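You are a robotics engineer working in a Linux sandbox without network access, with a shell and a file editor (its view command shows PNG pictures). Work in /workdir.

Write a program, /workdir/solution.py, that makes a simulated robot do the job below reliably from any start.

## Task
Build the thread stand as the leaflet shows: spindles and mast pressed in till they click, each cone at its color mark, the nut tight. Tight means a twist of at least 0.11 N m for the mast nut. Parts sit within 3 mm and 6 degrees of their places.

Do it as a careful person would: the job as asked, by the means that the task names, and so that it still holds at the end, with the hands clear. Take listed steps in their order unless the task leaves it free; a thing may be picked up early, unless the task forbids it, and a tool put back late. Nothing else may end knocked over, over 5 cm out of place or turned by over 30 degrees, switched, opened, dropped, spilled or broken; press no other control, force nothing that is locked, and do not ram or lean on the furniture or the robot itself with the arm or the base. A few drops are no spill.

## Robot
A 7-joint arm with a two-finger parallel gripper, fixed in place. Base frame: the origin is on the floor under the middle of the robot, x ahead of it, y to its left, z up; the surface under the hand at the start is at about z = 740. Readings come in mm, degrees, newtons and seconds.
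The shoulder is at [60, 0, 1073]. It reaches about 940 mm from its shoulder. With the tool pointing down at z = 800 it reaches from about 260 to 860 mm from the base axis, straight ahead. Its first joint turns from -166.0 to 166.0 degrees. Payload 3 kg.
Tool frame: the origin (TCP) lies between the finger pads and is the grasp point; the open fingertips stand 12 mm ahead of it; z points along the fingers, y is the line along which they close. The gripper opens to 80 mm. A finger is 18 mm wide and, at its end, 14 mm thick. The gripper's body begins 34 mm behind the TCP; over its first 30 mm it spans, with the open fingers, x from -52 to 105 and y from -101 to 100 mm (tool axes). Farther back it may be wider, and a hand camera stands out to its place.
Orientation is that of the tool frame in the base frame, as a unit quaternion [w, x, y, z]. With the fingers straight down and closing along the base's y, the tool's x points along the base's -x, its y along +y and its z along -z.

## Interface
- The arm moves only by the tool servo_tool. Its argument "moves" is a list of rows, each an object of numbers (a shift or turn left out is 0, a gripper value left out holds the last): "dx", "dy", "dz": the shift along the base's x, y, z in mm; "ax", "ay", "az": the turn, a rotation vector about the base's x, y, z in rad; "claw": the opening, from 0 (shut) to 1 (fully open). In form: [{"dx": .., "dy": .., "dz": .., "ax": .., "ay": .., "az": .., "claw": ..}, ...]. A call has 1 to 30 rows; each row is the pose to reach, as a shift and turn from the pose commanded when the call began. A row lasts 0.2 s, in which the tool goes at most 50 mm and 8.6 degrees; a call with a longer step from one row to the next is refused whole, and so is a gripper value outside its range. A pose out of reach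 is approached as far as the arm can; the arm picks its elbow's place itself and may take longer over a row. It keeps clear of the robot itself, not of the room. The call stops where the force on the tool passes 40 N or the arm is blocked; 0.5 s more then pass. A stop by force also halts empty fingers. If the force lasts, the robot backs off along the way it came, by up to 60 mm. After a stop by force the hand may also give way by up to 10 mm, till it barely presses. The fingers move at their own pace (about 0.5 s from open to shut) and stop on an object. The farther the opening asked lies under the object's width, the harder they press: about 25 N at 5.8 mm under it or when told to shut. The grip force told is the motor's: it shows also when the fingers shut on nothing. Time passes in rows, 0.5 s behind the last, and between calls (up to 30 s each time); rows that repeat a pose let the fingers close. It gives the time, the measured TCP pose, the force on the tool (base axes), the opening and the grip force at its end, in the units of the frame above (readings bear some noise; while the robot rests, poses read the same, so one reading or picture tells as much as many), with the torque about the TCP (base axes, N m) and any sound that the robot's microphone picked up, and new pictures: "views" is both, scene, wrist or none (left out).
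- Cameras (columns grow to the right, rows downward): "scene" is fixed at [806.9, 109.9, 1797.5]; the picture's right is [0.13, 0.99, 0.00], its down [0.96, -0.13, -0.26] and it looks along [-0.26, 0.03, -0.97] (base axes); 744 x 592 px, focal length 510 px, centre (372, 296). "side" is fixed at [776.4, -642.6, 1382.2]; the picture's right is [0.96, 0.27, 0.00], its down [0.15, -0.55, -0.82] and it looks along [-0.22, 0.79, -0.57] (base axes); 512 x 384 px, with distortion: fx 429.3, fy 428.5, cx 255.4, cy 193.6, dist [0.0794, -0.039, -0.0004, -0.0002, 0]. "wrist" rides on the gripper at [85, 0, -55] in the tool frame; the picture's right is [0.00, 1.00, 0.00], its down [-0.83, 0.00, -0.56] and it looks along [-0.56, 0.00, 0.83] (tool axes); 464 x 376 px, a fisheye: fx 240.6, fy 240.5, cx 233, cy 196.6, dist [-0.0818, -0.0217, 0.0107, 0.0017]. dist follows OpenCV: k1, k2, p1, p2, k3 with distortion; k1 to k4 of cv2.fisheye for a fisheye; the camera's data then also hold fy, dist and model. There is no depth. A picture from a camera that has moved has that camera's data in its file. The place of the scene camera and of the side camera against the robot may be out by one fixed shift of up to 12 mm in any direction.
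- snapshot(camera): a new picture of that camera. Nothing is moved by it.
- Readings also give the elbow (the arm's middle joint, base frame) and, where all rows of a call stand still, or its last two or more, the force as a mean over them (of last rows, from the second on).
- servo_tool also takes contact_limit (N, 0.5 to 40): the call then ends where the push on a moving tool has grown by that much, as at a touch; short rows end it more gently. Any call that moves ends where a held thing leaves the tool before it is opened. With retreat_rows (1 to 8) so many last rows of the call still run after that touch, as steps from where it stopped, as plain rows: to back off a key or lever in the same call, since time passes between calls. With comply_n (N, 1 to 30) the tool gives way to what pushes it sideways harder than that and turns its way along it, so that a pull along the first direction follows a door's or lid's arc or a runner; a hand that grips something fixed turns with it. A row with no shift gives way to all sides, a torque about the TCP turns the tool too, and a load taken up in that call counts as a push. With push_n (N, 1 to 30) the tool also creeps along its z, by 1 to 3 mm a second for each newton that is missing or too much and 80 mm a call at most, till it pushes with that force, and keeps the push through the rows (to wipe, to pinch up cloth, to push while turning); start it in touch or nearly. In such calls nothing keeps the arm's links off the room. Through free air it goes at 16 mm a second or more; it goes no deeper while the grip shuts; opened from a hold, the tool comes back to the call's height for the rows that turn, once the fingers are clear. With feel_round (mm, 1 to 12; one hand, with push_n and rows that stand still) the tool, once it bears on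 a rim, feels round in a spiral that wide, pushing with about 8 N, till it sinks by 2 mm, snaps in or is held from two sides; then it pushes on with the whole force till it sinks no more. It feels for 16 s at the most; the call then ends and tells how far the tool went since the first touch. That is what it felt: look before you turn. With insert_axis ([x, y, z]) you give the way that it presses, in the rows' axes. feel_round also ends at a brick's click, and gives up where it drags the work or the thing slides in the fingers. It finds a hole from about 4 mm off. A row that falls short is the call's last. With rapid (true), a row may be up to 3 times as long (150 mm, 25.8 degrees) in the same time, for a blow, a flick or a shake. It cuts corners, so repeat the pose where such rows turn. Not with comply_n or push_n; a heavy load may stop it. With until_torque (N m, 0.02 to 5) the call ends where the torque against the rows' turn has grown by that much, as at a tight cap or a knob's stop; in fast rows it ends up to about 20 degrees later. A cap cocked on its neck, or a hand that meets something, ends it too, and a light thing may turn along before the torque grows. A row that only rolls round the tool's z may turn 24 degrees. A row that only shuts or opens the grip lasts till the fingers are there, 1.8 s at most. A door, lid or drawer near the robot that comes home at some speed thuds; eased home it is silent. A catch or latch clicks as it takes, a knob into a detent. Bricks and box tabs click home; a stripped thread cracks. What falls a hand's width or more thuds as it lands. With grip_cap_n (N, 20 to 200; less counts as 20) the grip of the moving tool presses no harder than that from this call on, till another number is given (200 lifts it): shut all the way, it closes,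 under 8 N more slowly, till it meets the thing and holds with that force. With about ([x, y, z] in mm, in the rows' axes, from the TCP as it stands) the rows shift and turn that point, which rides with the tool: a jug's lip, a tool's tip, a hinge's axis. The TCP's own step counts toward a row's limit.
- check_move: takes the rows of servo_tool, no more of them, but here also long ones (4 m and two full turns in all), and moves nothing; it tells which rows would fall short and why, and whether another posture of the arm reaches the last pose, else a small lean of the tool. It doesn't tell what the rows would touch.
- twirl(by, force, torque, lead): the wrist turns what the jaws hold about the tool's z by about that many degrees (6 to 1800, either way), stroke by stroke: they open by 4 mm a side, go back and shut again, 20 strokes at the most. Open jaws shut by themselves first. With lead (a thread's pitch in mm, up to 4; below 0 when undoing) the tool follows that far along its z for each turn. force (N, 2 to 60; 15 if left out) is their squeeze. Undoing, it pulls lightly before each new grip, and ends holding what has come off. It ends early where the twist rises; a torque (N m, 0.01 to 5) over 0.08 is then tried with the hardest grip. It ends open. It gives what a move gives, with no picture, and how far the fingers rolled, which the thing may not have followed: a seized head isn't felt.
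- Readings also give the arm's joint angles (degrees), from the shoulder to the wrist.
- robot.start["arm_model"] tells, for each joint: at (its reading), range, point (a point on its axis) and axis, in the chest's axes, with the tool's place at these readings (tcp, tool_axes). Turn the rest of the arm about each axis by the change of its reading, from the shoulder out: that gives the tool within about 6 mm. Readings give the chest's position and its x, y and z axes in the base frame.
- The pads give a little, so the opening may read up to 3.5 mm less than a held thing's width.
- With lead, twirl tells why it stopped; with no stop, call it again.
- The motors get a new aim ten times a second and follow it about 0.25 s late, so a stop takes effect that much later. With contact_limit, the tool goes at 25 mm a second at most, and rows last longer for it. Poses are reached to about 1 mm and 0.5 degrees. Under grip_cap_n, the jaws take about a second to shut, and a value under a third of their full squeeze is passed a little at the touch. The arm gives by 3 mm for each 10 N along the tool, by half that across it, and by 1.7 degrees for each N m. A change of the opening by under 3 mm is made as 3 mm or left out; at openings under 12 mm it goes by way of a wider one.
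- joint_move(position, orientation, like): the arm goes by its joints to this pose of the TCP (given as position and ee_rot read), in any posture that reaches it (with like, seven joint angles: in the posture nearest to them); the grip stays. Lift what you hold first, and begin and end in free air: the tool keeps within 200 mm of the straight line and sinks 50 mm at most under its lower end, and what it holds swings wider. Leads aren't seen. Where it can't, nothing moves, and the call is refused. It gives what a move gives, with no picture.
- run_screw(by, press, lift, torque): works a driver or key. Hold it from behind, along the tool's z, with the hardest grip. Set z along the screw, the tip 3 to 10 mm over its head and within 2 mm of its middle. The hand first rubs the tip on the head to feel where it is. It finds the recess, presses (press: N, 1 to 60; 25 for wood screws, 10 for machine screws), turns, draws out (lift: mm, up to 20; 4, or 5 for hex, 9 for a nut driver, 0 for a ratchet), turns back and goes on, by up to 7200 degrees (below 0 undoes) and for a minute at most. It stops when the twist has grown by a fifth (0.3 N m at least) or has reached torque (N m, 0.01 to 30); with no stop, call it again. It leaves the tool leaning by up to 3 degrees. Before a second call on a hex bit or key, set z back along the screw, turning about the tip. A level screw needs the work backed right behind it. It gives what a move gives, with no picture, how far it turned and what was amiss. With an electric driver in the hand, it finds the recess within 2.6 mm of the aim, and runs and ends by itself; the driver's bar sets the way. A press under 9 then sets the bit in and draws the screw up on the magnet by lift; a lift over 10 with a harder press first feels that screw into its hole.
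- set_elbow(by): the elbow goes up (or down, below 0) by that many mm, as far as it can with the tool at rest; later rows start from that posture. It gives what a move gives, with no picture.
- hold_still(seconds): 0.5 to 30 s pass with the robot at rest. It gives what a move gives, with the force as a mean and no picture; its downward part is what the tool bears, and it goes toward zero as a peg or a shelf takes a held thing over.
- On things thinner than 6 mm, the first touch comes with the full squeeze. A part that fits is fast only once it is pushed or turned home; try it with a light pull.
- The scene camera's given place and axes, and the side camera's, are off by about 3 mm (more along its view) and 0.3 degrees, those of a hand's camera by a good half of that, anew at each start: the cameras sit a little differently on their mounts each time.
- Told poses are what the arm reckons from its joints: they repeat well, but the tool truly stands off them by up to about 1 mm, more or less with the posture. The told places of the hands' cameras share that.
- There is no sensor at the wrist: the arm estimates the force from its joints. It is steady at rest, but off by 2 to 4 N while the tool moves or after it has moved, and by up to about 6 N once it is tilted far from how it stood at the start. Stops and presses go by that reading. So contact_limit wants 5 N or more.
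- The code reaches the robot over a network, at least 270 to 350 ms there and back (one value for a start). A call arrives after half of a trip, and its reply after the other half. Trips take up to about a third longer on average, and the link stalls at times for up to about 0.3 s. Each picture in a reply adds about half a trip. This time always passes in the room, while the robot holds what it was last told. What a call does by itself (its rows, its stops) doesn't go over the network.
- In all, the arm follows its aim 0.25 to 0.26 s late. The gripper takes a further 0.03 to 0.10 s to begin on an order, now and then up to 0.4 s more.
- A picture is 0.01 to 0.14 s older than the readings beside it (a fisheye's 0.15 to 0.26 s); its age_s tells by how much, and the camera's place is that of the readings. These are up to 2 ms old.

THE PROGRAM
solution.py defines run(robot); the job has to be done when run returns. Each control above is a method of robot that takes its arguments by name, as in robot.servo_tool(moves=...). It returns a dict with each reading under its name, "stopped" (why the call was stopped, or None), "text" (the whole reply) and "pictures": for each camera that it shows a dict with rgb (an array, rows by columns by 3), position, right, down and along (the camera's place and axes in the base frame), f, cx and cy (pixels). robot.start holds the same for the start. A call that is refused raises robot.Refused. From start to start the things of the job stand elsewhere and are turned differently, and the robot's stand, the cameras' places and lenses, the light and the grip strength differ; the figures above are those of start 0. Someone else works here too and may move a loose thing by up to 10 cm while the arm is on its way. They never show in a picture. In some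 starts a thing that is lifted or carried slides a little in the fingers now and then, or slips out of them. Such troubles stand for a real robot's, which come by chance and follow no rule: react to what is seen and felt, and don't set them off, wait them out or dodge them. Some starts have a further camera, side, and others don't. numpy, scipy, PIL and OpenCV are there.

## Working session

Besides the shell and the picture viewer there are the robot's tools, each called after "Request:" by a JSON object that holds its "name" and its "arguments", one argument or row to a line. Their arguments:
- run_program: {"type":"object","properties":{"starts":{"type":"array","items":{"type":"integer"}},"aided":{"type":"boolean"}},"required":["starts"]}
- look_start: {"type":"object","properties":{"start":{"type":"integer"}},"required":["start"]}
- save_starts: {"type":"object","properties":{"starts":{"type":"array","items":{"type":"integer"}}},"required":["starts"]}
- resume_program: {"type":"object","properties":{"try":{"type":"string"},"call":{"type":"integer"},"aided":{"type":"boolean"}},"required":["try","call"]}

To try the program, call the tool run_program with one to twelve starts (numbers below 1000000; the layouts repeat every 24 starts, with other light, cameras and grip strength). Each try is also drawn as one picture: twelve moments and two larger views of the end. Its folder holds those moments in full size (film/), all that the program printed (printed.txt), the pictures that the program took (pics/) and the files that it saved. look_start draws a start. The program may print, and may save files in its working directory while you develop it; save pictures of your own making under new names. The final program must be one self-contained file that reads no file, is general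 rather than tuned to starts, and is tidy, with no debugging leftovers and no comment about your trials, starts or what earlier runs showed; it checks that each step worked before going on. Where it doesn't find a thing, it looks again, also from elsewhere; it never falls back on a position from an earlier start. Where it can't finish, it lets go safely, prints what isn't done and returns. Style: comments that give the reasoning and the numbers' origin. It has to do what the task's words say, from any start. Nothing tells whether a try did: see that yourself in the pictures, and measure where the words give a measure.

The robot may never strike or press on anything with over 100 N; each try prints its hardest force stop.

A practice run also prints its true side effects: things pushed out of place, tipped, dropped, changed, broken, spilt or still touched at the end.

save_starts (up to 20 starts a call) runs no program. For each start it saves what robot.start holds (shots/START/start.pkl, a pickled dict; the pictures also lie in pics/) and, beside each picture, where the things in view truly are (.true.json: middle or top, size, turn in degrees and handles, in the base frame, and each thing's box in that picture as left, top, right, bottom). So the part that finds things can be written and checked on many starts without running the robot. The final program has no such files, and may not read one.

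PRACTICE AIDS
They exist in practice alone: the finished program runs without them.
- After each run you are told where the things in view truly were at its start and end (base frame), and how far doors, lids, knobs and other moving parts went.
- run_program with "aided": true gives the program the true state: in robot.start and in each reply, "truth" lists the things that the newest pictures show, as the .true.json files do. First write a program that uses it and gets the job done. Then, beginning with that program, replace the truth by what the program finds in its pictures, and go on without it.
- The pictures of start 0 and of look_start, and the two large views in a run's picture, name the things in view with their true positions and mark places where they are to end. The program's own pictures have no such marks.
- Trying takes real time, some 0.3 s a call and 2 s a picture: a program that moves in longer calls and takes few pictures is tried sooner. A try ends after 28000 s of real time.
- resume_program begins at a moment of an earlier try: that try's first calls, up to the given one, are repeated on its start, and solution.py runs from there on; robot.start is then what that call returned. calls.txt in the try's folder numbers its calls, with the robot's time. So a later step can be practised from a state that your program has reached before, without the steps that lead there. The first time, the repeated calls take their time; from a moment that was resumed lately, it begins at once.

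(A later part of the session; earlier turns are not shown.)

```bash
cd /workdir && cat src/d_fit.py
```

```text
# ---------------------------------------------------------------------------- seeing parts

def edges_in(view, part, covers=()):
    """The part's edges that the view shows: points, tangents, and which of them are bold."""
    eye = view.pose.origin
    points, tangents, bold = part.outline(eye)
    shown = view.shows(view.project(points))
    toward = unit(eye - points)[:, None]
    # Walk from each point toward the camera and see whether something is in the way.
    shown &= part.distance(points[:, None] + toward * np.array([[3], [8], [20]])).min(axis=1) > -0.7
    steps = np.linspace(0.01, 0.95, 40)[:, None]
    rays = points[:, None] + (eye - points)[:, None] * steps
    middle_ray = part.middle + (eye - part.middle) * steps
    for cover in [*covers, *(view.hand or ())]:
        if cover.distance(middle_ray).min() < part.extent + 5:
            shown &= cover.distance(rays).min(axis=1) > 0.3
    return points[shown], tangents[shown], bold[shown], bold[shown].sum() / max(bold.sum(), 1)


def normals_in(view, points, tangents):
    pixels = view.project(points)
    along = unit(view.project(points + 0.2 * tangents) - pixels)
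    return pixels, np.c_[-along[:, 1], along[:, 0]]


def likeness(views, part, covers=(), shifts=np.zeros((1, 3))):
    """How well the pictures' edges follow the part's (up to 1), for each shift.

    Creases count only where they help, as the light may leave them unseen.
    """
    total, weights = np.zeros(len(shifts)), 0.0
    for view in views:
        points, tangents, bold, share = edges_in(view, part, covers)
        if bold.sum() < 8:
            continue
        _, n = normals_in(view, points, tangents)
        doubled = np.c_[n[:, 0] ** 2 - n[:, 1] ** 2, 2 * n[:, 0] * n[:, 1]]
        match = (sample(view.edges, view.project(points + shifts[:, None])) * doubled).sum(axis=2)
        total += share * np.maximum(match[:, bold].mean(axis=1), match.mean(axis=1))
        weights += share
    return total / max(weights, 0.6)


def slide(views, part, reach, covers=(), ways=(EX, EY)):
    """The best place for the part within reach along the ways, and its likeness there."""
    ticks = np.linspace(-reach, reach, 2 * int(min(reach / 1.2, 12) if len(ways) > 1 else 2 * reach) + 1)
    shifts = np.array(list(product(ticks, repeat=len(ways)))) @ np.array(ways)
    scores = likeness(views, part, covers, shifts)
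    best = (scores - 0.04 * (np.linalg.norm(shifts, axis=1) / reach) ** 2).argmax()
    return part.shifted(shifts[best]), float(scores[best])


def nearest_edges(view, pixels, normals, reach):
    """How far along each normal the picture's edge lies (pixels), and how clear it is."""
    ticks = np.arange(-reach - 1.5, reach + 1.6, 0.5)
    along = normals[:, ::-1] * [1, -1]
    across = pixels[:, None] + normals[:, None] * ticks[:, None]
    rgb = sum(view.colours(across + k * along[:, None]) for k in (-1, 0, 1)) / 3
    # No logarithm here: it would pull each edge toward its dark side.
    tone = rgb / (rgb.mean(axis=1, keepdims=True) + DARK) @ TONE
    change = np.linalg.norm(tone[:, 4:] - tone[:, :-4], axis=2) / 2
    ticks = ticks[2:-2]
    middle = change[:, 1:-1]
    peak = (middle >= change[:, :-2]) & (middle >= change[:, 2:])
    clear = middle ** 2 / (middle ** 2 + (1.5 * EDGE) ** 2) * peak
    i = (clear * middle ** 0.25 * np.exp(-0.5 * (ticks[1:-1] / reach) ** 2)).argmax(axis=1)
    rows = np.arange(len(i))
    before, at, after = (change[rows, i + k] for k in range(3))
    between = np.clip((after - before) / (2 * (2 * at - before - after) + 1e-9), -0.5, 0.5)
    return ticks[i + 1] + 0.5 * between, clear[rows, i]


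def fit(views, guess, spread, covers=(), frame=np.eye(3), pivot=None, reaches=(4, 3, 2, 2, 1.5)):
    """Moves a part till its edges lie on those of the pictures.

    spread says how far it may stray from the guess: three shifts and three turns (about the
    pivot, else its middle) along the axes of the frame.
    """
    pivot = guess.middle if pivot is None else pivot

    def motion(x):
        axes = turn(frame @ x[3:])
        return Pose(pivot + frame @ x[:3] - axes @ pivot, axes)

    x, hold = np.zeros(6), np.diag(1 / np.array(spread, float) ** 2)
    for reach in reaches:
        now = motion(x)
        nudges = [motion(x + 0.1 * e) @ now.inverse() for e in np.eye(6)]
        rates, misses, weights = [np.zeros((0, 6))], [[]], [[]]
        for view in views:
            points, tangents, bold, _ = edges_in(view, guess.moved(now), covers)
            if len(points) >= 8:
                pixels, normals = normals_in(view, points, tangents)
                miss, clear = nearest_edges(view, pixels, normals, reach)
                rates.append(np.column_stack([((view.project(nudge.out(points)) - pixels)
                                               * normals).sum(axis=1) / 0.1 for nudge in nudges]))
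                misses.append(miss)
                weights.append(clear * np.where(bold, 1, 0.5))
        rates, misses, weights = np.vstack(rates), np.concatenate(misses), np.concatenate(weights)
        step = np.zeros(6)
        for _ in range(4):      # edges that lie far off belong to something else
            w = weights / (1 + ((misses - rates @ step) / (reach / 3)) ** 2)
            step = np.linalg.solve((rates.T * w) @ rates + hold, rates.T @ (w * misses) - hold @ x)
        x += step
    return guess.moved(motion(x))


def nearest_views(views, point, most=3):
    """The views that show the point from nearest, clear of the fingers."""
    def shown(view):
        ray = point + (view.pose.origin - point) * np.linspace(0.02, 0.98, 60)[:, None]
        return view.shows(view.project(point)) and clearance(ray, view.hand or (), 3) > 2
    return sorted(filter(shown, views), key=lambda view: length(view.pose.origin - point))[:most]


def upright_poses(kind, place):
    """How a part may stand with its middle over a place: plumb, or with one side on a step."""
    half, foot = kind.height / 2, kind.radii[0]
    ring = np.array([compass(a) for a in range(0, 360, 15)])
    floors = floor_under(place + ring * (foot + 15))
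    poses = [Part(kind, [*place[:2], floor + half]) for floor in np.unique(floors)]
    if np.ptp(floors) > 0:
        downhill = unit((floors.mean() - floors) @ ring)
        for tilt in np.radians([12, 20, 32]):
            z = floors.min() + foot * np.sin(tilt) + half * np.cos(tilt)
            poses.append(Part(kind, [*place[:2], z], np.cos(tilt) * UP + np.sin(tilt) * downhill))
    return poses


def fallen_poses(kind, place):
    """How it may lie on a level floor."""
    return [Part(kind, [*place[:2], floor_under(place) + height], tilted(tilt, heading))
            for tilt, height in kind.rests if tilt > 1 and (kind is not PAD or tilt < 179)
            for heading in range(0, 360 if tilt < 179 else 1, 15)]


def propped_poses(kind, place):
    """How it may lean on something, or lie on top of it."""
    poses = []
    for tilt in (0, 25, 48, 70, 90) if kind is PAD else (25, 48, 70, 95, 118, 140):
        sine, cosine = np.sin(np.radians(tilt)), np.cos(np.radians(tilt))
        height = (kind.radii * sine + (kind.height / 2 - kind.heights) * cosine).max()
        poses += [Part(kind, [*place[:2], floor_under(place) + height + extra], tilted(tilt, heading))
                  for heading in range(0, 360 if tilt else 1, 24) for extra in (-10, 0, 10)]
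    return [part for part in poses if part.skin(20)[:, 2].min() > TABLE - 2]


POSES = (upright_poses, fallen_poses, propped_poses)        # the commonest first


def settle(views, part, covers=()):
    """Fits a part that is nearly placed, held to stand where it seems to. Gives its likeness."""
    if part.kind.rod and part.tilt < 10:        # on the bottom of a hole, with a little play
        part = fit(views, part, (1.5, 1.5, 0.3, 0.7, 0.7, 1), covers, pivot=part.point(0))
        return part, likeness(views, part, covers)[0]
    if part.kind.rod:
        part = settle_rod(views, part, covers)
        return part, likeness(views, part, covers)[0]
    if part.kind is BAR:        # too narrow to show its roll
        part = fit(views, part, (4, 4, 3, 0.1, 2, 5), covers, part.pose.axes)
        return part, likeness(views, part, covers)[0]
    free = fit(views, part, (4, 4, 3, 8, 8, 8), covers)
    free_score, foot = likeness(views, free, covers)[0], free.point(0)
    floor = floor_under(foot + np.array([EX, -EX, EY, -EY]) * 0.35 * part.kind.radii[0])
    if free.tilt < 9 and np.ptp(floor) == 0 and abs(foot[2] - floor[0]) < 4:
        standing = copy(free)
        standing.pose = Pose([*free.middle[:2], floor[0] + part.kind.height / 2],
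                             turn(swing(free.axis, UP)) @ free.pose.axes)
        standing = fit(views, standing, (3, 3, 0.6, 0.01, 0.01, 3), covers)
        score = likeness(views, standing, covers)[0]
        if free.tilt < 4 or score > free_score - 0.03:
            return standing, score
    return free, free_score


def stands_out(view, rod):
    """How much of a rod's length differs in the picture from what is on both its sides.

    Steel mirrors what is round it, so it has no colour of its own.
    """
    across = unit(np.cross(rod.axis, view.pose.origin - rod.middle))
    radius = rod.kind.width / 2
    offsets = np.r_[-radius - 3, radius + 3, radius * np.array([-0.5, 0, 0.5])]
    points = np.linspace(rod.point(5), rod.point(rod.kind.height - 5), 30)
    tone = np.log(view.colours(view.project(points + offsets[:, None, None] * across)) + DARK) @ TONE
    ridge = np.maximum(((tone[2:] - tone[0]) * (tone[2:] - tone[1])).sum(axis=2).max(axis=0), 0)
    return float(np.mean(ridge / (ridge + 0.08 ** 2)))


def colour_share(views, part):
    """How much of the part's body has its kind's colour."""
    kind = part.kind
    if kind.rod:
        return float(np.mean([stands_out(view, part) for view in views]))
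    points = np.array([part.point(h) + part.pose.axes @ compass(a) * 0.7 * kind.radius(h)
                       for h in kind.height * np.array([0.25, 0.5, 0.7]) for a in range(0, 360, 45)])
    return max(float(view.has_colour(kind.colour, points).mean()) for view in views)


SEEN, SURE = 0.55, 0.72     # likeness: a part scores about 0.85, and what isn't one under 0.5
ROD_SEEN = 0.4              # enough where the place is known, as for bright steel against wood


def recognise(views, kind, place, reach, covers, tiers=POSES):
    """The part of this kind that best explains the pictures round a place, and its likeness."""
    views = nearest_views(views, place)
    best = (None, 0.0)
    for poses in tiers if views else ():
        tried = [slide(views, pose, reach, covers) for pose in poses(kind, place)]
        for part, score in sorted(tried, key=lambda pair: -pair[1])[:3]:
            if score > max(0.2, best[1] - 0.3):
                part, score = settle(views, part, covers)
                if score > best[1] and colour_share(views, part) > 0.5:
                    best = (part, score)
        if best[1] > SURE:
            break
    return best


def colour_plan(views, kind, area, z):
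    """For each place at a height, how much the views show there of the kind's colour."""
    total = weights = 0
    for view in views:
        plan = Plan(view, area, z, 3.0)
        sign = view.has_colour(kind.colour, plan.points)
        if kind.colour == "white":
            # The table and base are pale, too, but a part has edges running all ways round it.
            edges = edge_field(plan.rgb)
            every_way = (cv2.GaussianBlur(np.linalg.norm(edges, axis=2), (0, 0), 4.5)
                         - np.linalg.norm(cv2.GaussianBlur(edges, (0, 0), 4.5), axis=2))
            sign = cv2.blur(sign, (7, 7)) * every_way * 3
        elif kind.colour == "dark":     # so is the floor beyond the table
            sign = sign * inside(TABLE_AREA, plan.points, -12)
        weight = plan.valid / np.linalg.norm(plan.points - view.pose.origin, axis=2) ** 3
        if view.hand:       # the lower third of the hand camera's picture is full of fingers
            weight = weight * (view.project(plan.points)[..., 1] < 0.66 * len(view.rgb))
        total, weights = total + weight * sign, weights + weight
    sign = cv2.GaussianBlur(total / (weights + 1e-12), (0, 0), kind.width / 4 / plan.step)
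    return sign * ~inside(LEAFLET_AREA, plan.points), plan      # it shows pictures of the parts


def likely_places(views, kind, area, known, upright):
    """Yields places where the kind's colour gathers outside the known things, the likeliest first."""
    if upright:
        heights = (15, 80) if kind in CONES.values() else (min(kind.height, kind.width) / 2,)
    else:
        heights = (8, 28, 48)
    signs = []
    for height in heights:
        sign, plan = colour_plan(views, kind, area, BOARD + height)
        signs.append(sign)
    sign = np.mean(signs, axis=0) if upright else np.max(signs, axis=0)
    while sign.max() > 0.15:
        row, column = np.unravel_index(sign.argmax(), sign.shape)
        cv2.circle(sign, (int(column), int(row)), int(max(18, kind.width / 2.5) / plan.step), 0, -1)
        place = plan.point(column, row)
        place[2] = floor_under(place) + 10
        if clearance(place + np.outer((0, 15), UP), known, 5) > 3:
            yield place


def find_round_parts(views, kind, area, known, wanted):
    """Parts of a kind in an area that aren't among the known things; stops at so many."""
    found, doubtful = [], []

    def is_new(point):
        return len(found) < wanted and clearance(point[None], known + found, 9) > 2.5

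    # First the quick test for standing parts, then the slower ones for other poses.
    for tiers, tries in ((POSES[:1], 45), (POSES[:2], 16), (POSES[2:], 5)):
        places = likely_places(views, kind, area, known, upright=tiers == POSES[:1])
        for place in islice(filter(is_new, places), tries * (len(found) < wanted)):
            part, score = recognise(views, kind, place, 13, known + found, tiers)
            if score > SURE and is_new(part.middle):
                found.append(part)
            elif score > SEEN - 0.05:       # a close look will tell
                doubtful.append((score, part))
    for _, part in sorted(doubtful, key=lambda pair: -pair[0]):
        found += [part] * is_new(part.middle)
    return found


def follow_up(views, part, covers):
    """The part as the views show it at about its last place, and its likeness."""
    best = settle(views, slide(views, part, 4, covers)[0], covers)
    if best[1] < SURE and not part.kind.rod and part.kind is not BAR:
        best = max(best, recognise(views, part.kind, part.middle, 10, covers), key=lambda t: t[1])
    return best


def hold_in(view, held, covers):
    """A held part as the hand camera shows it. It may have slid or swung between the pads."""
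    tool, score = view.tool, likeness([view], held, covers)[0]
    if held.kind is PAD:    # it slides any way; the fit tells its distance by its size
        across = np.cross(tool.axes[:, 1], unit(held.middle - view.pose.origin))
        guess, spread = slide([view], held, 6, covers, (across,))[0], (2, 0.3, 2, 0.7, 2.5, 0.1)
    else:
        tried = [(held, score + 0.08), slide([view], held, 14, covers, (held.axis,))]
        pinch, lost = tool.out(5 * UP), max(score, tried[1][1]) < SEEN + 0.05
        for angle in range(-60, 61, 6) if lost and held.kind is not BAR else ():
            axes = turn(angle * tool.axes[:, 1])
            swung = held.moved(Pose(pinch - axes @ pinch, axes))
            swung, swung_score = slide([view], swung, 14, covers, (swung.axis,))
            tried.append((swung, swung_score - 0.05 - abs(angle) / 600))
        guess = max(tried, key=lambda pair: pair[1])[0]
        spread = (0.7, 0.2, 1.0, 0.7, 2.5, 0.7 if held.kind is BAR else 2.5)
    seen = fit([view], guess, spread, covers, tool.axes, tool.origin)
    # The hold as reckoned is better than this one picture unless they clearly differ.
    differs = length(seen.point(0) - held.point(0)) > 2 or angle_between(seen.axis, held.axis) > 4
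    return seen if differs and likeness([view], seen, covers)[0] > max(ROD_SEEN, score) else held


def find_bar(views, area, covers):
    """The bar, found by its row of holes, as a list of one or none."""
    best = ([], SEEN)
    for view, z in product(views, (TABLE + 8, BOARD + 8, BOARD + 20)):
        holes = dark_holes(view, area, z, 5.5)
        pairs = match_holes(holes[~inside(LEAFLET_AREA, holes)][:40], Bar.HOLES, 2.5)
        if len(pairs) >= 3:
            along = Bar.HOLES[[i for i, _ in pairs], 0]
            way, middle = np.polyfit(along, np.array([point for _, point in pairs]), 1)
            bar, score = settle(nearest_views(views, middle) or [view],
                                Bar(middle - 4 * UP, bearing(way)), covers)
            if score > best[1]:
                best = ([bar], score)
    return best[0]


def rod_in_hole(views, kind, mouth, covers):
    """A rod of this kind as it would stand in a hole, and how well the views agree."""
    # In the rack a spindle's foot rests on the board. The other holes have a catch, on which
    # a rod may rest higher.
    in_rack = inside(RACK_AREA, mouth)
    rod = Part.standing(kind, mouth - UP * (HOLE_DEPTH + 2 * (in_rack and kind is SPINDLE)))
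    views = nearest_views(views, rod.point(0.7 * kind.height))
    rod = slide(views, rod, 2.5, covers)[0]
    if not in_rack:
        rod = slide(views, rod.shifted(5 * UP), 6, covers, ways=(UP,))[0]
    return settle(views, rod, covers)


def streaks(view, kind, area):
    """Yields rods lying flat where the view has a streak of their size, the clearest first.

    A rod differs from the floor on both its sides, and unlike the edges of the furniture it ends.
    """
    step, radius = 2.0, kind.width / 2
    plan = Plan(view, area, BOARD + radius + 5, step)
    tone = cv2.GaussianBlur(np.log(plan.rgb + DARK) @ TONE, (0, 0), radius / 3 / step)
    free = plan.valid & ~inside(LEAFLET_AREA, plan.points, -8)
    free &= view.project(plan.points)[..., 1] < 0.66 * len(view.rgb)        # above the fingers
    grid = np.dstack(np.meshgrid(*map(np.arange, free.shape[::-1]))).astype(np.float32)
    half = kind.height / 2 / step
    x, y = np.meshgrid(*[np.arange(-int(half) - 14, int(half) + 15)] * 2)
    headings, scores = np.arange(0, 180, 6), []
    for heading in headings:
        along, across = compass(heading)[:2], compass(heading + 90)[:2]
        left, right = (tone - sample(tone, grid + side * across * (radius + 3) / step)
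                       for side in (-1, 1))
        ridge = np.maximum((left * right).sum(axis=2), 0)
        ridge = ridge / (ridge + 0.12 ** 2) * free
        t, on_line = x * along[0] + y * along[1], abs(x * across[0] + y * across[1]) < 1
        body, *ends = (cv2.filter2D(ridge, -1, np.float32(mask / mask.sum())) for mask in (
            on_line & (abs(t) < 0.9 * half), on_line & (abs(t - half - 9) < 5),
            on_line & (abs(t + half + 9) < 5)))
        scores.append(body - 0.6 * np.maximum(*ends))
    scores = np.array(scores)
    while scores.max() > 0.2:
        i, row, column = np.unravel_index(scores.argmax(), scores.shape)
        rod = Part(kind, plan.point(column, row), compass(headings[i]))
        scores[:, rod.distance(plan.points) < 4] = 0
        yield rod


def raised(rod, eye, heights):
    """The rod with its ends moved along their lines of sight to other heights."""
    ends = [end + (eye - end) * (z - end[2]) / (eye - end)[2]
            for end, z in zip((rod.point(0), rod.point(rod.kind.height)), heights)]
    return Part(rod.kind, (ends[0] + ends[1]) / 2, ends[1] - ends[0])


def find_fallen_rod(views, kind, area, covers, earlier):
    """A rod that lies or leans somewhere, as a list of one or none.

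    What the earlier views show at the same place belongs to the furniture.
    """
    def merit(rod):
        before = likeness(nearest_views(earlier, rod.middle), rod, covers)[0]
        sunk = max(0.0, -clearance(rod.skin(10), covers, 0) - 3)
        near = nearest_views(views, rod.middle)
        if not near or clearance(rod.middle[None], covers, 1) < 0:
            return 0.0
        return (likeness(near, rod, covers)[0] - 0.4 * (1 - colour_share(near, rod))
                - max(0.0, before - 0.15) - sunk / 10)

    tried = []
    for view in views:
        for rod in islice(streaks(view, kind, area), 8):
            eye = view.pose.origin
            flat = raised(rod, eye, [floor_under(rod.middle) + kind.width / 2] * 2)
            before = likeness(nearest_views(earlier, flat.middle), flat, covers)[0]
            tried.append((slide([view], flat, 2.5, covers)[1] - before, flat, eye))
    best = ([], 0.7 * ROD_SEEN)       # a close look will tell
    for _, flat, eye in sorted(tried, key=lambda t: -t[0])[:5]:
        near = nearest_views(views, flat.middle) or views
        levels = flat.middle[2] + np.array([-22, -9, 0, 8, 15, 22, 32, 45])
        levels = levels[levels > TABLE]
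        rods = [raised(flat, eye, heights) for heights in product(levels, repeat=2)]
        rods.sort(key=lambda rod: 0.002 * abs(rod.tilt - 90) - likeness(near, rod, covers)[0])
        for rod in [flat] + rods[:2]:
            rod = right_way_round(near, rod, covers)
            if merit(rod) > best[1]:
                best = ([rod], merit(rod))
    return best[0]


def flipped(part):
    return Part(part.kind, part.middle, -part.axis)


def settle_rod(views, rod, covers):
    """Fits a fallen rod: across its length, then along it, where only its ends tell."""
    rod = fit(views, rod, (3, 3, 3, 4, 4, 4), covers)
    rod = slide(views, rod, 20, covers, ways=(rod.axis,))[0]
    rod = fit(views, rod, (3, 3, 3, 4, 4, 4), covers)
    ends = np.array([rod.point(0), rod.point(rod.kind.height)])
    levels = floor_under(ends) + rod.kind.width / 2
    if np.ptp(levels) == 0 and abs(ends[:, 2] - levels).max() < 5:      # it lies flat
        rod = fit(views, raised(rod, views[0].pose.origin, levels), (3, 3, 0.1, 0.1, 0.1, 4), covers)
    return rod


def right_way_round(views, rod, covers):
    """A fallen rod, or the same with its ends swapped, whichever fits the views better."""
    return max((settle_rod(views, way, covers) for way in (rod, flipped(rod))),
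               key=lambda way: likeness(views, way, covers)[0])
```

```bash
cd /workdir && cat src/e_arm.py src/f_space.py
```

```text
# ---------------------------------------------------------------------------- the arm

class Joints:
    """The arm's model: which poses it reaches with the elbow up, and where its links then are."""

    MARGINS = np.array([6, 6, 6, 2, 8, 6, 8])       # kept from the joints' limits

    def __init__(self, start):
        model = start["arm_model"]
        chest = Pose(start["chest position"], np.array(start["chest axes"], float).T)
        self.at = np.radians(model["at"])
        self.low, self.high = np.radians(np.array(model["range"], float).T
                                         + [self.MARGINS, -self.MARGINS])
        self.points = chest.out(np.array(model["point"], float))
        self.axes = unit(np.array(model["axis"], float) @ chest.axes.T)
        tool_axes = Rotation.from_matrix(np.array(model["tool_axes"], float).T).as_matrix()
        self.tool = chest @ Pose(model["tcp"], tool_axes)
        self.shoulder = self.points[1]

    def forward(self, q):
        """For rows of joint angles: the joints' points and axes, the TCP and the tool's axes."""
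        axes, shift = np.tile(np.eye(3), (len(q), 1, 1)), np.zeros((len(q), 3))
        joint_points, joint_axes = [], []
        for point, axis, angle in zip(self.points, self.axes, (q - self.at).T):
            joint_points.append(axes @ point + shift)
            joint_axes.append(axes @ axis)
            axes = axes @ Rotation.from_rotvec(angle[:, None] * axis).as_matrix()
            shift = joint_points[-1] - axes @ point
        return (np.stack(joint_points, 1), np.stack(joint_axes, 1),
                axes @ self.tool.origin + shift, axes @ self.tool.axes)

    def solve(self, poses):
        """For poses in the base frame: whether each is reached, and its wrist and elbow."""
        goal, goal_axes = np.array([p.origin for p in poses]), np.array([p.axes for p in poses])
        first = np.array([bearing(p.origin - 200 * p.axes[:, 2] - self.shoulder) for p in poses])
        heading = np.array([heading_and_lean(p.axes)[0] for p in poses])
        q = np.tile([0.0, 10, 0, 110, 0, 60, 0], (len(poses), 1))
        q[:, 0], q[:, 6] = first, wrap(first - heading, -45)
        q = np.radians(q)
        free = np.array([1, 1, 0, 1, 1, 1, 1])      # the third joint at 0 keeps the elbow up
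        for _ in range(30):
            points, axes, tcp, tool_axes = self.forward(q)
            miss = np.c_[(goal - tcp) / 300, Rotation.from_matrix(
                goal_axes @ tool_axes.transpose(0, 2, 1)).as_rotvec()]
            rates = np.concatenate([np.cross(axes, tcp[:, None] - points) / 300, axes], 2)
            rates = rates * free[:, None]
            step = rates @ np.linalg.solve(rates.transpose(0, 2, 1) @ rates + 0.002 * np.eye(6),
                                           miss[..., None])
            q = np.clip(q + np.clip(step[..., 0], -0.35, 0.35), self.low, self.high)
        # An elbow bent by less than 35 degrees is nearly stretched and holds the tool badly.
        reached = (abs(miss).max(axis=1) < 0.004) & (q[:, 3] > np.radians(35))
        return reached, points[:, 4], points[:, 3]


class Slipped(Failed):
    """The held thing has left the fingers."""


class Arm:
    """The robot's calls in the kit's frame, with the commanded pose kept track of."""

    FAST, CAREFUL, SLOW = 45.0, 20.0, 4.0       # mm a row

    def __init__(self, robot):
        self.robot = robot
        self.joints = Joints(robot.start)
        self.kit, self.mount, self.white = IDENTITY, np.zeros(6), np.ones(3)
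        self.note(robot.start)
        self.aim = self.pose

    def set_frame(self, kit):
        change = kit.inverse() @ self.kit
        self.kit, self.pose, self.aim = kit, change @ self.pose, change @ self.aim

    @property
    def shoulder(self):
        return self.kit.into(self.joints.shoulder)

    def note(self, reply):
        self.reply = reply
        told = Rotation.from_quat(np.roll(reply["ee_rot"], -1)).as_matrix()
        self.pose = self.kit.inverse() @ Pose(reply["position"], told)
        self.opening, self.squeeze = reply["opening"], reply["finger_force"]
        return reply

    def reaches(self, poses):
        reached, wrist, elbow = self.joints.solve([self.kit @ p for p in poses])
        return reached, self.kit.into(wrist), self.kit.into(elbow)

    def look(self, camera="wrist"):
        picture = self.robot.snapshot(camera=camera)["pictures"][camera]
        if camera != "wrist":
            return View(picture, self.kit)
        view = View(picture, self.kit, self.mount, self.white)
        fingers, body, _ = hand_blocks(self.opening, self.pose)
        view.hand, view.tool = fingers + body[:3], self.pose
        return view

    def rows(self, path):
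        return [dict(zip(("dx", "dy", "dz", "ax", "ay", "az"), map(float, np.r_[
            self.kit.axes @ (pose.origin - self.aim.origin),
            self.kit.axes @ np.radians(turn_between(self.aim.axes, pose.axes))])))
            for pose in path]

    def could_follow(self, path):
        """Asks the robot, which knows its own body and present posture."""
        some = [path[i] for i in np.unique(np.linspace(0, len(path) - 1, 16).round().astype(int))]
        try:
            return "fall short" not in self.robot.check_move(moves=self.rows(some))["text"]
        except self.robot.Refused:
            return False

    def follow(self, path, opening=None, **options):
        """Runs the poses as rows. Gives why it stopped, or None."""
        for first in range(0, len(path), 30):
            part = path[first:first + 30]
            rows = self.rows(part)
            if opening is not None:
                rows[0]["claw"] = float(np.clip(opening / 80, 0, 1))
            reply = self.note(self.robot.servo_tool(moves=rows, **options))
            stopped = reply["stopped"] or ("out of reach" if "out of reach" in reply["text"] else None)
            self.aim = self.pose if stopped else part[-1]
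            if stopped:
                return stopped
        return None

    def move(self, path, opening=None):
        """A move through free air, which has to arrive."""
        stopped = self.follow(path + path[-1:], opening)
        if stopped and "left the tool" in stopped:
            raise Slipped("it slipped out of the fingers")
        if stopped:
            raise Failed("the arm was stopped: " + stopped)
        # Poses are reached to about 1 mm and 0.5 degrees. More than that is left over from
        # a push, which has moved the commanded pose.
        if self.misses(path[-1]) > 1.3:
            self.aim = self.pose
            self.follow(line(self.aim, path[-1], self.CAREFUL) + path[-1:])
            if self.misses(path[-1]) > 4:
                self.aim = self.pose
                raise Failed("the arm fell short of its pose")

    def misses(self, goal):
        return max(length(self.pose.origin - goal.origin),
                   1.5 * length(turn_between(self.pose.axes, goal.axes)))

    def above(self, goal):
        return self.pose.origin[2] - goal.origin[2]

    def go(self, goal, speed=CAREFUL, opening=None):
        self.move(line(self.aim, goal, speed), opening)

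    def feel(self, goal, limit, speed=SLOW):
        """Goes straight toward the goal till the push grows by limit (N). True at a touch."""
        start = self.aim
        way = unit(goal.origin - start.origin)
        # A stop comes 0.25 s late, so the last 6 mm, where a touch is likeliest, go slowly.
        near = between(goal, start, min(1.0, 6 / (length(goal.origin - start.origin) + 1e-9)))
        stopped = self.follow(line(start, near, speed) + line(near, goal, min(speed, 2.0)),
                              contact_limit=limit)
        if stopped and "left the tool" in stopped:
            raise Slipped("it slipped out of the fingers")
        if stopped:     # the command stays on the row's line
            self.aim = start.shifted(way * (way @ (self.pose.origin - start.origin)))
        return bool(stopped)

    def feel_round(self, push):
        """Seeks the hole in a spiral, as far round as the robot can find it, and pushes down."""
        self.follow([self.aim] * 3, push_n=push, feel_round=4, insert_axis=[0, 0, -1])
        self.aim = self.pose

    def grip(self, opening):
        return self.follow([self.aim] * 2, opening)

    def heard(self, *sounds):
        return any(sound in row for row in self.reply["text"].splitlines()
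                   if row.startswith("heard") for sound in sounds)


def paced(pose_at, speed, pieces=12):
    """Rows along a path (a pose for each share from 0 to 1), with a gentle start and end."""
    shares = np.linspace(0, 1, pieces + 1)
    poses = [pose_at(s) for s in shares]
    turn_rate = min(8.0, 1.0 + speed / 5)       # degrees a row; 8.6 are allowed
    effort = np.cumsum([0] + [max(length(b.origin - a.origin) / speed, 1e-6,
                                  length(turn_between(a.axes, b.axes)) / turn_rate)
                              for a, b in zip(poses, poses[1:])])
    steps = np.ones(int(np.ceil(effort[-1])))
    if len(steps) > 1 and speed > Arm.CAREFUL / 2:
        steps = np.r_[0.5, steps[1:], 0.5]
    efforts = steps.cumsum() / steps.sum() * effort[-1]
    return [pose_at(share) for share in np.interp(efforts, effort, shares)]


def between(start, goal, share):
    return Pose(start.origin + share * (goal.origin - start.origin),
                turn(share * turn_between(start.axes, goal.axes)) @ start.axes)


def line(start, goal, speed):
    return paced(lambda share: between(start, goal, share), speed, 1)


def chain(poses, speed):
    """Rows through poses that lie close together."""
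    def pose_at(share):
        i = min(int(share * pieces), pieces - 1)
        return between(poses[i], poses[i + 1], share * pieces - i)

    pieces = len(poses) - 1
    return paced(pose_at, speed, pieces)


def posture(pose, shoulder):
    """How the hand is turned and leans, seen along the arm."""
    side = bearing(pose.origin - shoulder)
    heading, lean = heading_and_lean(pose.axes)
    # The last joint lets the hand face from 119 degrees right to 209 left of the arm.
    return np.r_[wrap(heading - side, 45), turn(-side * UP) @ lean]


def pose_in(posture, place, shoulder):
    side = turn(UP * bearing(place - shoulder))
    return Pose(place, side @ turn(posture[1:]) @ hand_down(posture[0]))


def arc(start, goal, shoulder, speed):
    """Rows that swing round the shoulder, turning the hand the way that its last joint can."""
    def polar(pose, near):
        offset = pose.origin - shoulder
        return np.r_[wrap(bearing(offset), near), length(offset[:2]), offset[2],
                     posture(pose, shoulder)]

    def pose_at(share):
        now = a + share * (b - a)
        return pose_in(now[3:], shoulder + now[1] * compass(now[0]) + now[2] * UP, shoulder)

    a = polar(start, 0)
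    b = polar(goal, a[0])
    return paced(pose_at, speed)


# ---------------------------------------------------------------------------- room to move

CAMERA = np.array([85.0, 0.0, -55.0])       # the hand camera's place in the tool's frame


@lru_cache(maxsize=None)
def hand_skin(opening):
    """Points on the fingers and on the rest of the hand, closer together than a rod is thick."""
    fingers, body, camera = hand_blocks(opening)
    rest = np.vstack([block.skin(7.5) for block in body + camera])
    return np.vstack([block.skin(5) for block in fingers]), rest[rest[:, 2] > -119]


class NoView(Failed):
    """The hand camera can't be brought to see a place."""


class Relief:
    """For each place on the table, the height of the tallest thing within a margin of it."""

    STEP, CORNER, SIZE = 4.0, np.array([-800, -700]), np.array([400, 300])

    def __init__(self, things, margin):
        heights = floor_under(self.CORNER + self.STEP * np.moveaxis(np.indices(self.SIZE), 0, 2))
        points = np.vstack([thing.skin(self.STEP) for thing in things])
        np.maximum.at(heights, self.cells(points), points[:, 2])
        self.heights = cv2.dilate(heights.astype(np.float32), disc(margin / self.STEP))

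    def cells(self, points):
        index = np.rint((points[:, :2] - self.CORNER) / self.STEP).astype(int)
        return tuple(np.clip(index, 0, self.SIZE - 1).T)

    def rise_for(self, points):
        """How far the points have to rise to be over everything."""
        return float((self.heights[self.cells(points)] - points[:, 2]).max())


class Space:
    """What stands where, and the moves that keep the hand and its load clear of it."""

    REACHED_HEIGHT = 980.0      # up to here the hand can rise from every pose that is chosen

    def __init__(self, arm):
        self.arm = arm
        fixed = fixtures()
        self.floors, self.fixed = fixed[:3], fixed[3:]
        self.loose, self.built = [], []     # parts that lie about, and those in their seats
        self.load = None        # what the hand holds, in the tool's frame

    def covers(self, but=None):
        """What may hide a part or be in its way."""
        return self.fixed + [part for part in self.loose + self.built if part is not but]

    def room(self, pose, opening, taken=None, floors=True):
        """The hand's clearance from what stands about; below 0 where it can't go.

        Only the fingers may come close to the floors (table, board, base) and to the thing
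        that is to be taken.
        """
        fingers, rest = (pose.out(points) for points in hand_skin(round(opening)))
        wrist = pose.origin - np.outer(np.arange(125, 260, 25), pose.axes[:, 2])
        others = self.covers(taken)
        near = self.floors + [taken] * (taken is not None)
        if floors and (clearance(fingers, near, 1) < 0.6 or clearance(rest, near, 3) < 2.5):
            return -1.0
        room = clearance(fingers, others, 30) - 1.5
        if room > 0:
            room = clearance(rest, others, room + 3) - 3
        return min(room, clearance(wrist, others + self.floors, 90) - 52)

    def ranked(self, options, opening, taken=None, rise=0):
        """Yields the options (cost, pose, ...) that the arm can take, best first.

        The pose has to be in reach from above, too. Less than 20 mm of room adds to the cost.
        """
        options, waiting = sorted(options, key=lambda option: option[0]), []
        for first in range(0, len(options), 40):
            some = options[first:first + 40]
            poses = [option[1].at_height(max(z, option[1].origin[2] + up))
                     for option in some
                     for z, up in ((0, 0), (870, rise), (self.REACHED_HEIGHT, rise))]
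            reached, wrists, elbows = self.arm.reaches(poses)
            for i, option in enumerate(some):
                while waiting and waiting[0][0] <= option[0]:
                    yield heapq.heappop(waiting)[2]
                if not reached[3 * i:3 * i + 3].all():
                    continue
                forearm = np.linspace(wrists[3 * i], elbows[3 * i], 8)
                room = min(self.room(option[1], opening, taken),
                           clearance(forearm, self.floors + self.covers(), 100) - 70)
                if room > 0:
                    crowding = 6 * max(0.0, 1 - room / 20) ** 2
                    heapq.heappush(waiting, (option[0] + crowding, first + i, option))
        while waiting:
            yield heapq.heappop(waiting)[2]

    def best(self, options, opening, taken=None, rise=0):
        """The best option that the robot confirms it can get to from here, or None."""
        for option in islice(self.ranked(options, opening, taken, rise), 10):
            path = self.route(option[1].shifted(rise * UP), opening)
            if path and self.arm.could_follow(path + [option[1]]):
                return option
        return None

    def turning_cost(self, pose):
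        """A small cost for turning the hand far, or near to the end of its last joint."""
        twist, now = (posture(p, self.arm.shoulder)[0] for p in (pose, self.arm.aim))
        return abs(twist - now) / 200 + (abs(twist - 45) / 130) ** 4

    def ascent(self, pose, z):
        """Corners of the way from a pose up to a height; the stretched arm is drawn in on top."""
        top = pose.at_height(max(z, pose.origin[2]))
        if top.origin[2] <= max(self.REACHED_HEIGHT, pose.origin[2]):
            return [pose, top]
        inward = unit((self.arm.shoulder - top.origin) * [1, 1, 0])
        tops = [top.shifted(inward * step) for step in (0, 30, 60, 100, 150)]
        drawn_in = self.arm.reaches(tops)[0].argmax()
        bend = pose.at_height(max(self.REACHED_HEIGHT, pose.origin[2]))
        return [pose, bend, tops[drawn_in]] if drawn_in else [pose, top]

    def route(self, goal, opening):
        """Rows that lead to the goal, or None."""
        return (self.load and self.low_route(goal, opening)) or self.high_route(goal, opening)

    def low_route(self, goal, opening):
        """Rows that carry the load low over open ground, where a slip does the least harm."""
        start, shoulder = self.arm.aim, self.arm.shoulder
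        relief, load = Relief(self.covers(), 14), self.load.skin(8)
        wrist = Block((-45, 45, -45, 45, -260, -120)).skin(15)
        points = np.vstack([*hand_skin(round(opening)), wrist, load])
        a, b = start.origin, goal.origin
        first, last = posture(start, shoulder), posture(goal, shoulder)
        ways = [np.array([a, b])] + [
            np.array([a, [a[0] + share * (b[0] - a[0]), lane, 0], [b[0], lane, 0], b])
            for lane, share in product((-127, -170, -205, -240), (0, 0.35, 0.7))]
        routes = []
        for corners in ways:
            marks = np.r_[0, np.linalg.norm(np.diff(corners[:, :2], axis=0), axis=1).cumsum()]
            shares = np.linspace(0, 1, int(max(marks[-1] / 9, length(last - first) / 4)) + 2)
            x, y = (np.interp(shares * marks[-1], marks, corners[:, k]) for k in (0, 1))
            poses = [pose_in(first + share * (last - first), np.array([*place, 0]), shoulder)
                     for share, *place in zip(shares, x, y)]
            z = np.array([relief.rise_for(pose.out(points)) + 10 for pose in poses])
            z[0], z[-1] = max(z[0], a[2]), max(z[-1], b[2])
            # It skips short dips, and climbs by two in one at most so that it cuts no corners.
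            z = grey_closing(z, 11, mode="nearest")
            z = (z - 2 * max(marks[-1], 40) * abs(shares[:, None] - shares)).max(axis=1)
            poses = [start, *map(Pose.at_height, poses, z), goal]
            routes.append((fall_risk(poses, load), poses))
        for _, poses in sorted(routes, key=lambda route: route[0])[:5]:
            rows = [*line(start, poses[1], 28), *chain(poses[1:-1], 28), *line(poses[-2], goal, 20)]
            if self.arm.reaches(rows)[0].all():
                return rows
        return None

    def high_route(self, goal, opening):
        """Rows that go up, swing across at the least safe height and come down at the goal."""
        start, shoulder = self.arm.aim, self.arm.shoulder
        load = self.load.skin(8) if self.load is not None else None
        speed = Arm.FAST if load is None else 0.8 * Arm.FAST
        z = min(max(start.origin[2], goal.origin[2]), self.REACHED_HEIGHT)
        if length((goal.origin - start.origin)[:2]) > 130:
            # Loose things may have been moved since they were seen; the tallest is a cone.
            points = np.vstack([*hand_skin(round(opening)), *[load] * (load is not None)])
            hanging = max(-(points @ pose.axes[2]).min() for pose in (start, goal))
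            z = max(z, BOARD + CONES["red"].height + 20 + hanging)
        for z in np.arange(z, 1200, 20):
            up, down = self.ascent(start, z), self.ascent(goal, z)[::-1]
            across = up[1:] + arc(up[-1], down[0], shoulder, 22) + down[:-1]
            if all(self.room(pose, opening, floors=False) > 12
                   and (load is None or clearance(pose.out(load), self.covers(), 16) > 15)
                   for pose in across):
                legs = [*[line(a, b, speed) for a, b in zip(up, up[1:])],
                        arc(up[-1], down[0], shoulder, speed),
                        *[line(a, b, 0.7 * speed) for a, b in zip(down, down[1:])]]
                return [pose for leg in legs for pose in leg]
        return None

    def travel(self, goal, opening=None):
        path = self.route(goal, max(self.arm.opening, opening or 0))
        if path is None:
            raise Failed("no clear way for the hand")
        self.arm.move(path, opening)

    def view_of(self, target, distance, heading, slant=10.0):
        """Takes a picture of the target from as near to this way as the arm can.

        The slant is that of the line of sight, from straight down toward the heading.
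        """
        options = []
        for turned, tilt, more, farther in product(
                (0, 20, -20, 45, -45, 90, -90, 135, -135, 180), (0, 20, -20, 40), (0, 15, 30),
                (0, 50, 110)):
            # The camera sees from just behind the tool's z to 55 degrees ahead of it.
            if -4 <= slant + more - tilt <= 46:
                axes, angle = hand_down(heading + turned, tilt), np.radians(slant + more)
                eye = target + (distance + farther) * (
                    np.cos(angle) * UP - np.sin(angle) * compass(heading + turned))
                options.append((abs(turned) / 30 + abs(tilt) / 12 + more / 15 + farther / 40,
                                Pose(eye - axes @ CAMERA, axes)))
        option = self.best(options, 80 if self.load is None else self.arm.opening)
        if option is None:
            raise NoView("there is no place to look from")
        self.travel(option[1])
        return self.arm.look()


def fall_risk(poses, load):
    """A measure of how badly a load could fall on its way through the poses.

    The height of the fall counts, most over the stand. So do the table's edge and the narrow
    gap between the base and the leaflet, where the hand could hardly get at it.
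    """
    lowest = np.array([points[points[:, 2].argmin()] for points in (p.out(load) for p in poses)])
    fall = (lowest[:, 2] - floor_under(lowest)) * np.where(inside(BASE_AREA, lowest, 15), 3, 1)
    harm = (40 + fall + 120 * inside((-220, 220, -100, 200), lowest)
            + 120 * ~inside(TABLE_AREA, lowest, -80))
    return harm[1:] @ np.linalg.norm(np.diff([pose.origin for pose in poses], axis=0), axis=1)
```

```bash
cd /workdir && cat src/g_eyes.py
```

```text
# ---------------------------------------------------------------------------- finding things

class Lost(Failed):
    """A part is not where it was thought to be."""

    def __init__(self, why, part):
        super().__init__(why)
        self.part = part


def around(part, reach):
    """The area of the table within reach of a part."""
    low, high = (np.repeat(Eyes.WHOLE_TABLE[i::2], 2) for i in (0, 1))
    return np.clip(np.repeat(part.middle[:2], 2) + reach * np.array([-1, 1, -1, 1]), low, high)


class Eyes:
    """Finds the kit and its parts, and keeps the picture of the table up to date."""

    # Points that the hand camera looks at to cover the board and the table round it.
    SURVEY = ((330, -40), (330, -220), (110, -260), (-110, -260), (-330, -230), (-330, -10))
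    GROUND = (-540, 540, -365, 130)
    # A part that fell may also be behind the base, or have rolled far.
    GAP = ((-110, -20), (110, -20))
    RIM = ((-480, -200), (-400, 170), (400, 170), (480, -200))
    WHOLE_TABLE = (-555, 555, -365, 330)

    def __init__(self, space):
        self.space, self.arm = space, space.arm
        self.earlier = []       # pictures from before anything was moved
        self.mirages = []       # what looked like a part, but wasn't one to the fingers

    def find_kit(self, scene):
        """Sets the kit's frame: roughly from the scene camera, then from the base's holes."""
        arm = self.arm
        for aside in (50, -100, None):
            kit, quality = kit_in_scene(View(scene))
            if quality > 0.4:
                arm.set_frame(kit)
                if self.calibrate_on_base():
                    return
            if aside is not None:
                # The arm may have hidden the board: swing it away, high up, and look again.
                side = bearing(arm.aim.origin - arm.shoulder) + aside
                arm.go(arm.aim.at_height(1120), Arm.FAST)
                goal = Pose(arm.shoulder + 420 * compass(side), hand_down(side)).at_height(1120)
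                arm.move(arc(arm.aim, goal, arm.shoulder, Arm.FAST))
                scene = arm.look("scene").picture
        raise Failed("the stand's base is not to be seen")

    def calibrate_on_base(self):
        """Looks at the base's five holes from several sides. False if they aren't there."""
        arm, sightings = self.arm, []
        middle = BASE_HOLES.mean(axis=0)
        for distance, heading, slant in ((270, 90, 15), (190, 160, 20), (170, 90, 35),
                                         (170, 90, 5), (190, 20, 20), (200, -60, 15)):
            view = self.space.view_of(middle, distance, heading, slant)
            found = dark_holes(view, (-190, 190, -190, -30), BASE, 8.5)
            pairs = match_holes(found, BASE_HOLES, 5.0)
            if len(pairs) >= (4 if sightings else 5):
                sightings.append((view.picture, [i for i, _ in pairs],
                                  view.project(np.array([point for _, point in pairs]))))
                kit, arm.mount, error = calibrate(sightings, arm.kit)
                arm.set_frame(kit)
            elif not sightings and distance < 200:
                return False
        return len(sightings) >= 3 and error < 1.0

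    def read_marks(self):
        """The colours of the marks on the base's front, in the order of the spindle holes."""
        top = np.array([[x, y, BASE] for x in range(-130, 131, 20) for y in (-145, -105)], float)
        patch = np.array([[x, 0, z] for x in (-6, -3, 0, 3, 6) for z in (-12.5, -11, -9.5)])
        for heading, slant in ((90, 45), (70, 55), (110, 35)):
            view = self.space.view_of(np.array([0, BASE_AREA[2], 760.0]), 200, heading, slant)
            # The base's top is white, which gives the camera's colour cast.
            view.white = self.arm.white = np.median(view.colours(view.project(top)), axis=0)
            share = {(colour, i): view.has_colour(colour, patch + [x, BASE_AREA[2], BASE]).mean()
                     for colour in CONES for i, x in enumerate(SPINDLE_HOLES[:, 0])}
            order = max(permutations(CONES), key=lambda o: sum(share[c, i] for i, c in enumerate(o)))
            if sum(share[colour, i] > 0.4 for i, colour in enumerate(order)) >= 3:
                return order
        raise Failed("the colour marks can't be read")

    def find_rods(self):
        """Looks along the rack for the spindles and masts."""
        views = [self.space.view_of(np.array([x, -10, 820.0]), 170, heading, 30)
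                 for x, heading in ((-345, 90), (-225, 70))]
        for mouth in RACK_HOLES:
            rod, score = max((rod_in_hole(views, kind, mouth, self.space.fixed)
                              for kind in (SPINDLE, LOWER_MAST, UPPER_MAST)), key=lambda t: t[1])
            if score > ROD_SEEN:
                self.space.loose.append(rod)

    def take_stock(self):
        """Finds the loose parts. The pictures are kept, to tell later what is new in a place."""
        self.find_rods()
        behind_base = self.space.view_of(np.array([0, 0, 769.0]), 170, 90, 15)
        self.space.loose += self.new_parts([behind_base], (-200, 200, -100, 40), BAR)
        views = self.survey(self.SURVEY, 90)
        for kind, count in {**dict.fromkeys(CONES.values(), 1), PAD: 4, NUT: 1, HOLDER: 4}.items():
            self.space.loose += self.new_parts(views, self.GROUND, kind, count)
        self.earlier += [behind_base, *views]

    def survey(self, places, heading):
        views = []
        for x, y in places:
            with suppress(NoView):      # a far corner may be out of reach
                views.append(self.space.view_of(np.array([x, y, 760.0]), 260, heading, 12))
        return views

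    def new_parts(self, views, area, kind, count=1, mistaken=()):
        """Up to so many parts of a kind that the views show and that aren't known yet."""
        known = self.space.floors[2:] + self.space.covers()
        if kind is BAR:
            return find_bar(views, area, known)
        known += [*self.mirages, *mistaken]
        if not kind.rod:
            return find_round_parts(views, kind, area, known, count)
        # A rod that slips over a hole drops back into it.
        sockets = [part.point(part.kind.height) for part in self.space.built if part.kind is LOWER_MAST]
        tried = [rod_in_hole(views, kind, mouth, known) for mouth in (*RACK_HOLES, *BASE_HOLES, *sockets)
                 if clearance(mouth[None] + 10 * UP, known, 3) > 2]
        rod, score = max(tried, key=lambda pair: pair[1])
        return [rod] if score > ROD_SEEN else find_fallen_rod(views, kind, area, known, self.earlier)

    def review(self, views, area):
        """Finds the loose parts again that a falling one has knocked aside."""
        space = self.space
        for part in [p for p in space.loose if inside(area, p.middle) and not p.kind.rod]:
            near, covers = nearest_views(views, part.middle), space.covers(part)
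            if near and slide(near, part, 4, covers)[1] < ROD_SEEN:
                found = ([] if part.kind is BAR else
                         find_round_parts(views, part.kind, around(part, 90), covers, 1))
                # Unless it is plainly seen somewhere else, it may only be hidden.
                if found and likeness(nearest_views(views, found[0].middle), found[0], covers)[0] > SURE:
                    self.renew(part, found[0])

    def sweeps(self, lost):
        """Yields pictures and their area: round a lost part's last place, then of the whole table."""
        if lost is not None:
            views = []
            for heading, slant in ((90, 5), (45, 28), (135, 28)):
                with suppress(NoView):
                    views.append(self.space.view_of(np.r_[lost.middle[:2], 765], 220, heading, slant))
            yield views, around(lost, 190)
        yield self.survey(self.SURVEY + self.GAP, 90), self.WHOLE_TABLE
        yield self.survey(self.SURVEY + self.GAP + self.RIM, 30), self.WHOLE_TABLE

    def search(self, kind, lost=None):
        """Looks for one more part of a kind and adds it to the loose ones. False if there is none."""
        for views, area in self.sweeps(lost):
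            mistaken = []
            while views and len(mistaken) < 4:
                found = self.new_parts(views, area, kind, 1, mistaken)
                if not found:
                    break
                if self.is_real(found[0]):
                    self.review(views, area)
                    return True
                mistaken += found
        return False

    def is_real(self, part):
        """Takes a close look at what seems to be a part, and keeps it if it is one."""
        self.space.loose.append(part)
        try:
            part, views = self.look_at(part, 90)
        except (Lost, NoView):
            self.space.loose = [other for other in self.space.loose if other is not part]
            return False
        if part.kind.rod and part.tilt > 35:
            self.renew(part, right_way_round(views, part, self.space.covers(part)))
        return True

    def forget(self, part, why="it isn't where it was last seen"):
        self.space.loose.remove(part)
        raise Lost(why, part)

    def renew(self, part, seen):
        self.space.loose[self.space.loose.index(part)] = seen
        return seen

    def look_at(self, part, heading):
        """Looks down on a part from close by. Gives the part as it is now, and the views."""
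        kind, lying = part.kind, part.tilt > 35
        if kind.rod and lying:      # from both sides, which gives its height and shows its ends
            ways = [(120, bearing(part.axis) + side, 22) for side in (90, -90)]
        else:       # what is tall shows only its top from straight above
            slant = 5 if lying or kind.height < 60 else 20 if kind.rod else 30
            ways = [(170 if kind is BAR else 130, heading, slant)]
        target = part.middle if lying else part.point(kind.grip)
        views = [self.space.view_of(target, *way) for way in ways]
        seen, score = follow_up(views, part, self.space.covers(part))
        if kind.rod and lying:      # its outline is faint, but it has to stand out from the floor
            there = score > 0.8 * ROD_SEEN and colour_share(views, seen) > 0.55
        else:
            there = score > (ROD_SEEN if kind.rod else SEEN)
        if not there:
            self.forget(part)
        return self.renew(part, seen), views

    def look_again(self, part, views):
        """Checks from where the hand is that the part is still there, and fits it to all views."""
        view, covers = self.arm.look(), self.space.covers(part)
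        if slide([view], part, 5, covers)[1] < ROD_SEEN * (0.7 if part.kind.rod else 1):
            self.forget(part)
        return self.renew(part, settle([*views, view], part, covers)[0])

    def check_load(self):
        """Measures how the held part sits in the fingers."""
        view = self.arm.look()
        seen = hold_in(view, self.space.load.moved(view.tool), self.space.covers())
        self.space.load = seen.moved(view.tool.inverse())

    def at_seat(self, seat, just_left):
        """The part as it is seen on its rod, whether down or stuck, or None.

        Where the hand has just left it, the first look is from there.
        """
        covers, seen = self.space.covers(), None
        for way in [None] * just_left + [(170, 90, 45), (170, 45, 35)]:
            view = self.arm.look() if way is None else self.space.view_of(seat.part.middle, *way)
            if seat.kind is BAR and way is not None:        # it may have turned about the stud
                turned = max((Bar(seat.part.middle, heading) for heading in np.arange(-90, 90, 1.5)),
                             key=lambda bar: likeness([view], bar, covers)[0])
                turned, score = settle([view], turned, covers)
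                if score > SEEN:
                    return turned
            down, score = slide([view], seat.part, 4, covers, ways=(UP,))
            stuck, stuck_score = slide([view], seat.part.shifted(seat.entry / 2 * UP),
                                       seat.entry / 2 + 2, covers, ways=(UP,))
            if stuck_score > max(SEEN, score + 0.1):
                seen = stuck
            elif score > ROD_SEEN and colour_share([view], down) > 0.3:
                return down
        return seen
```

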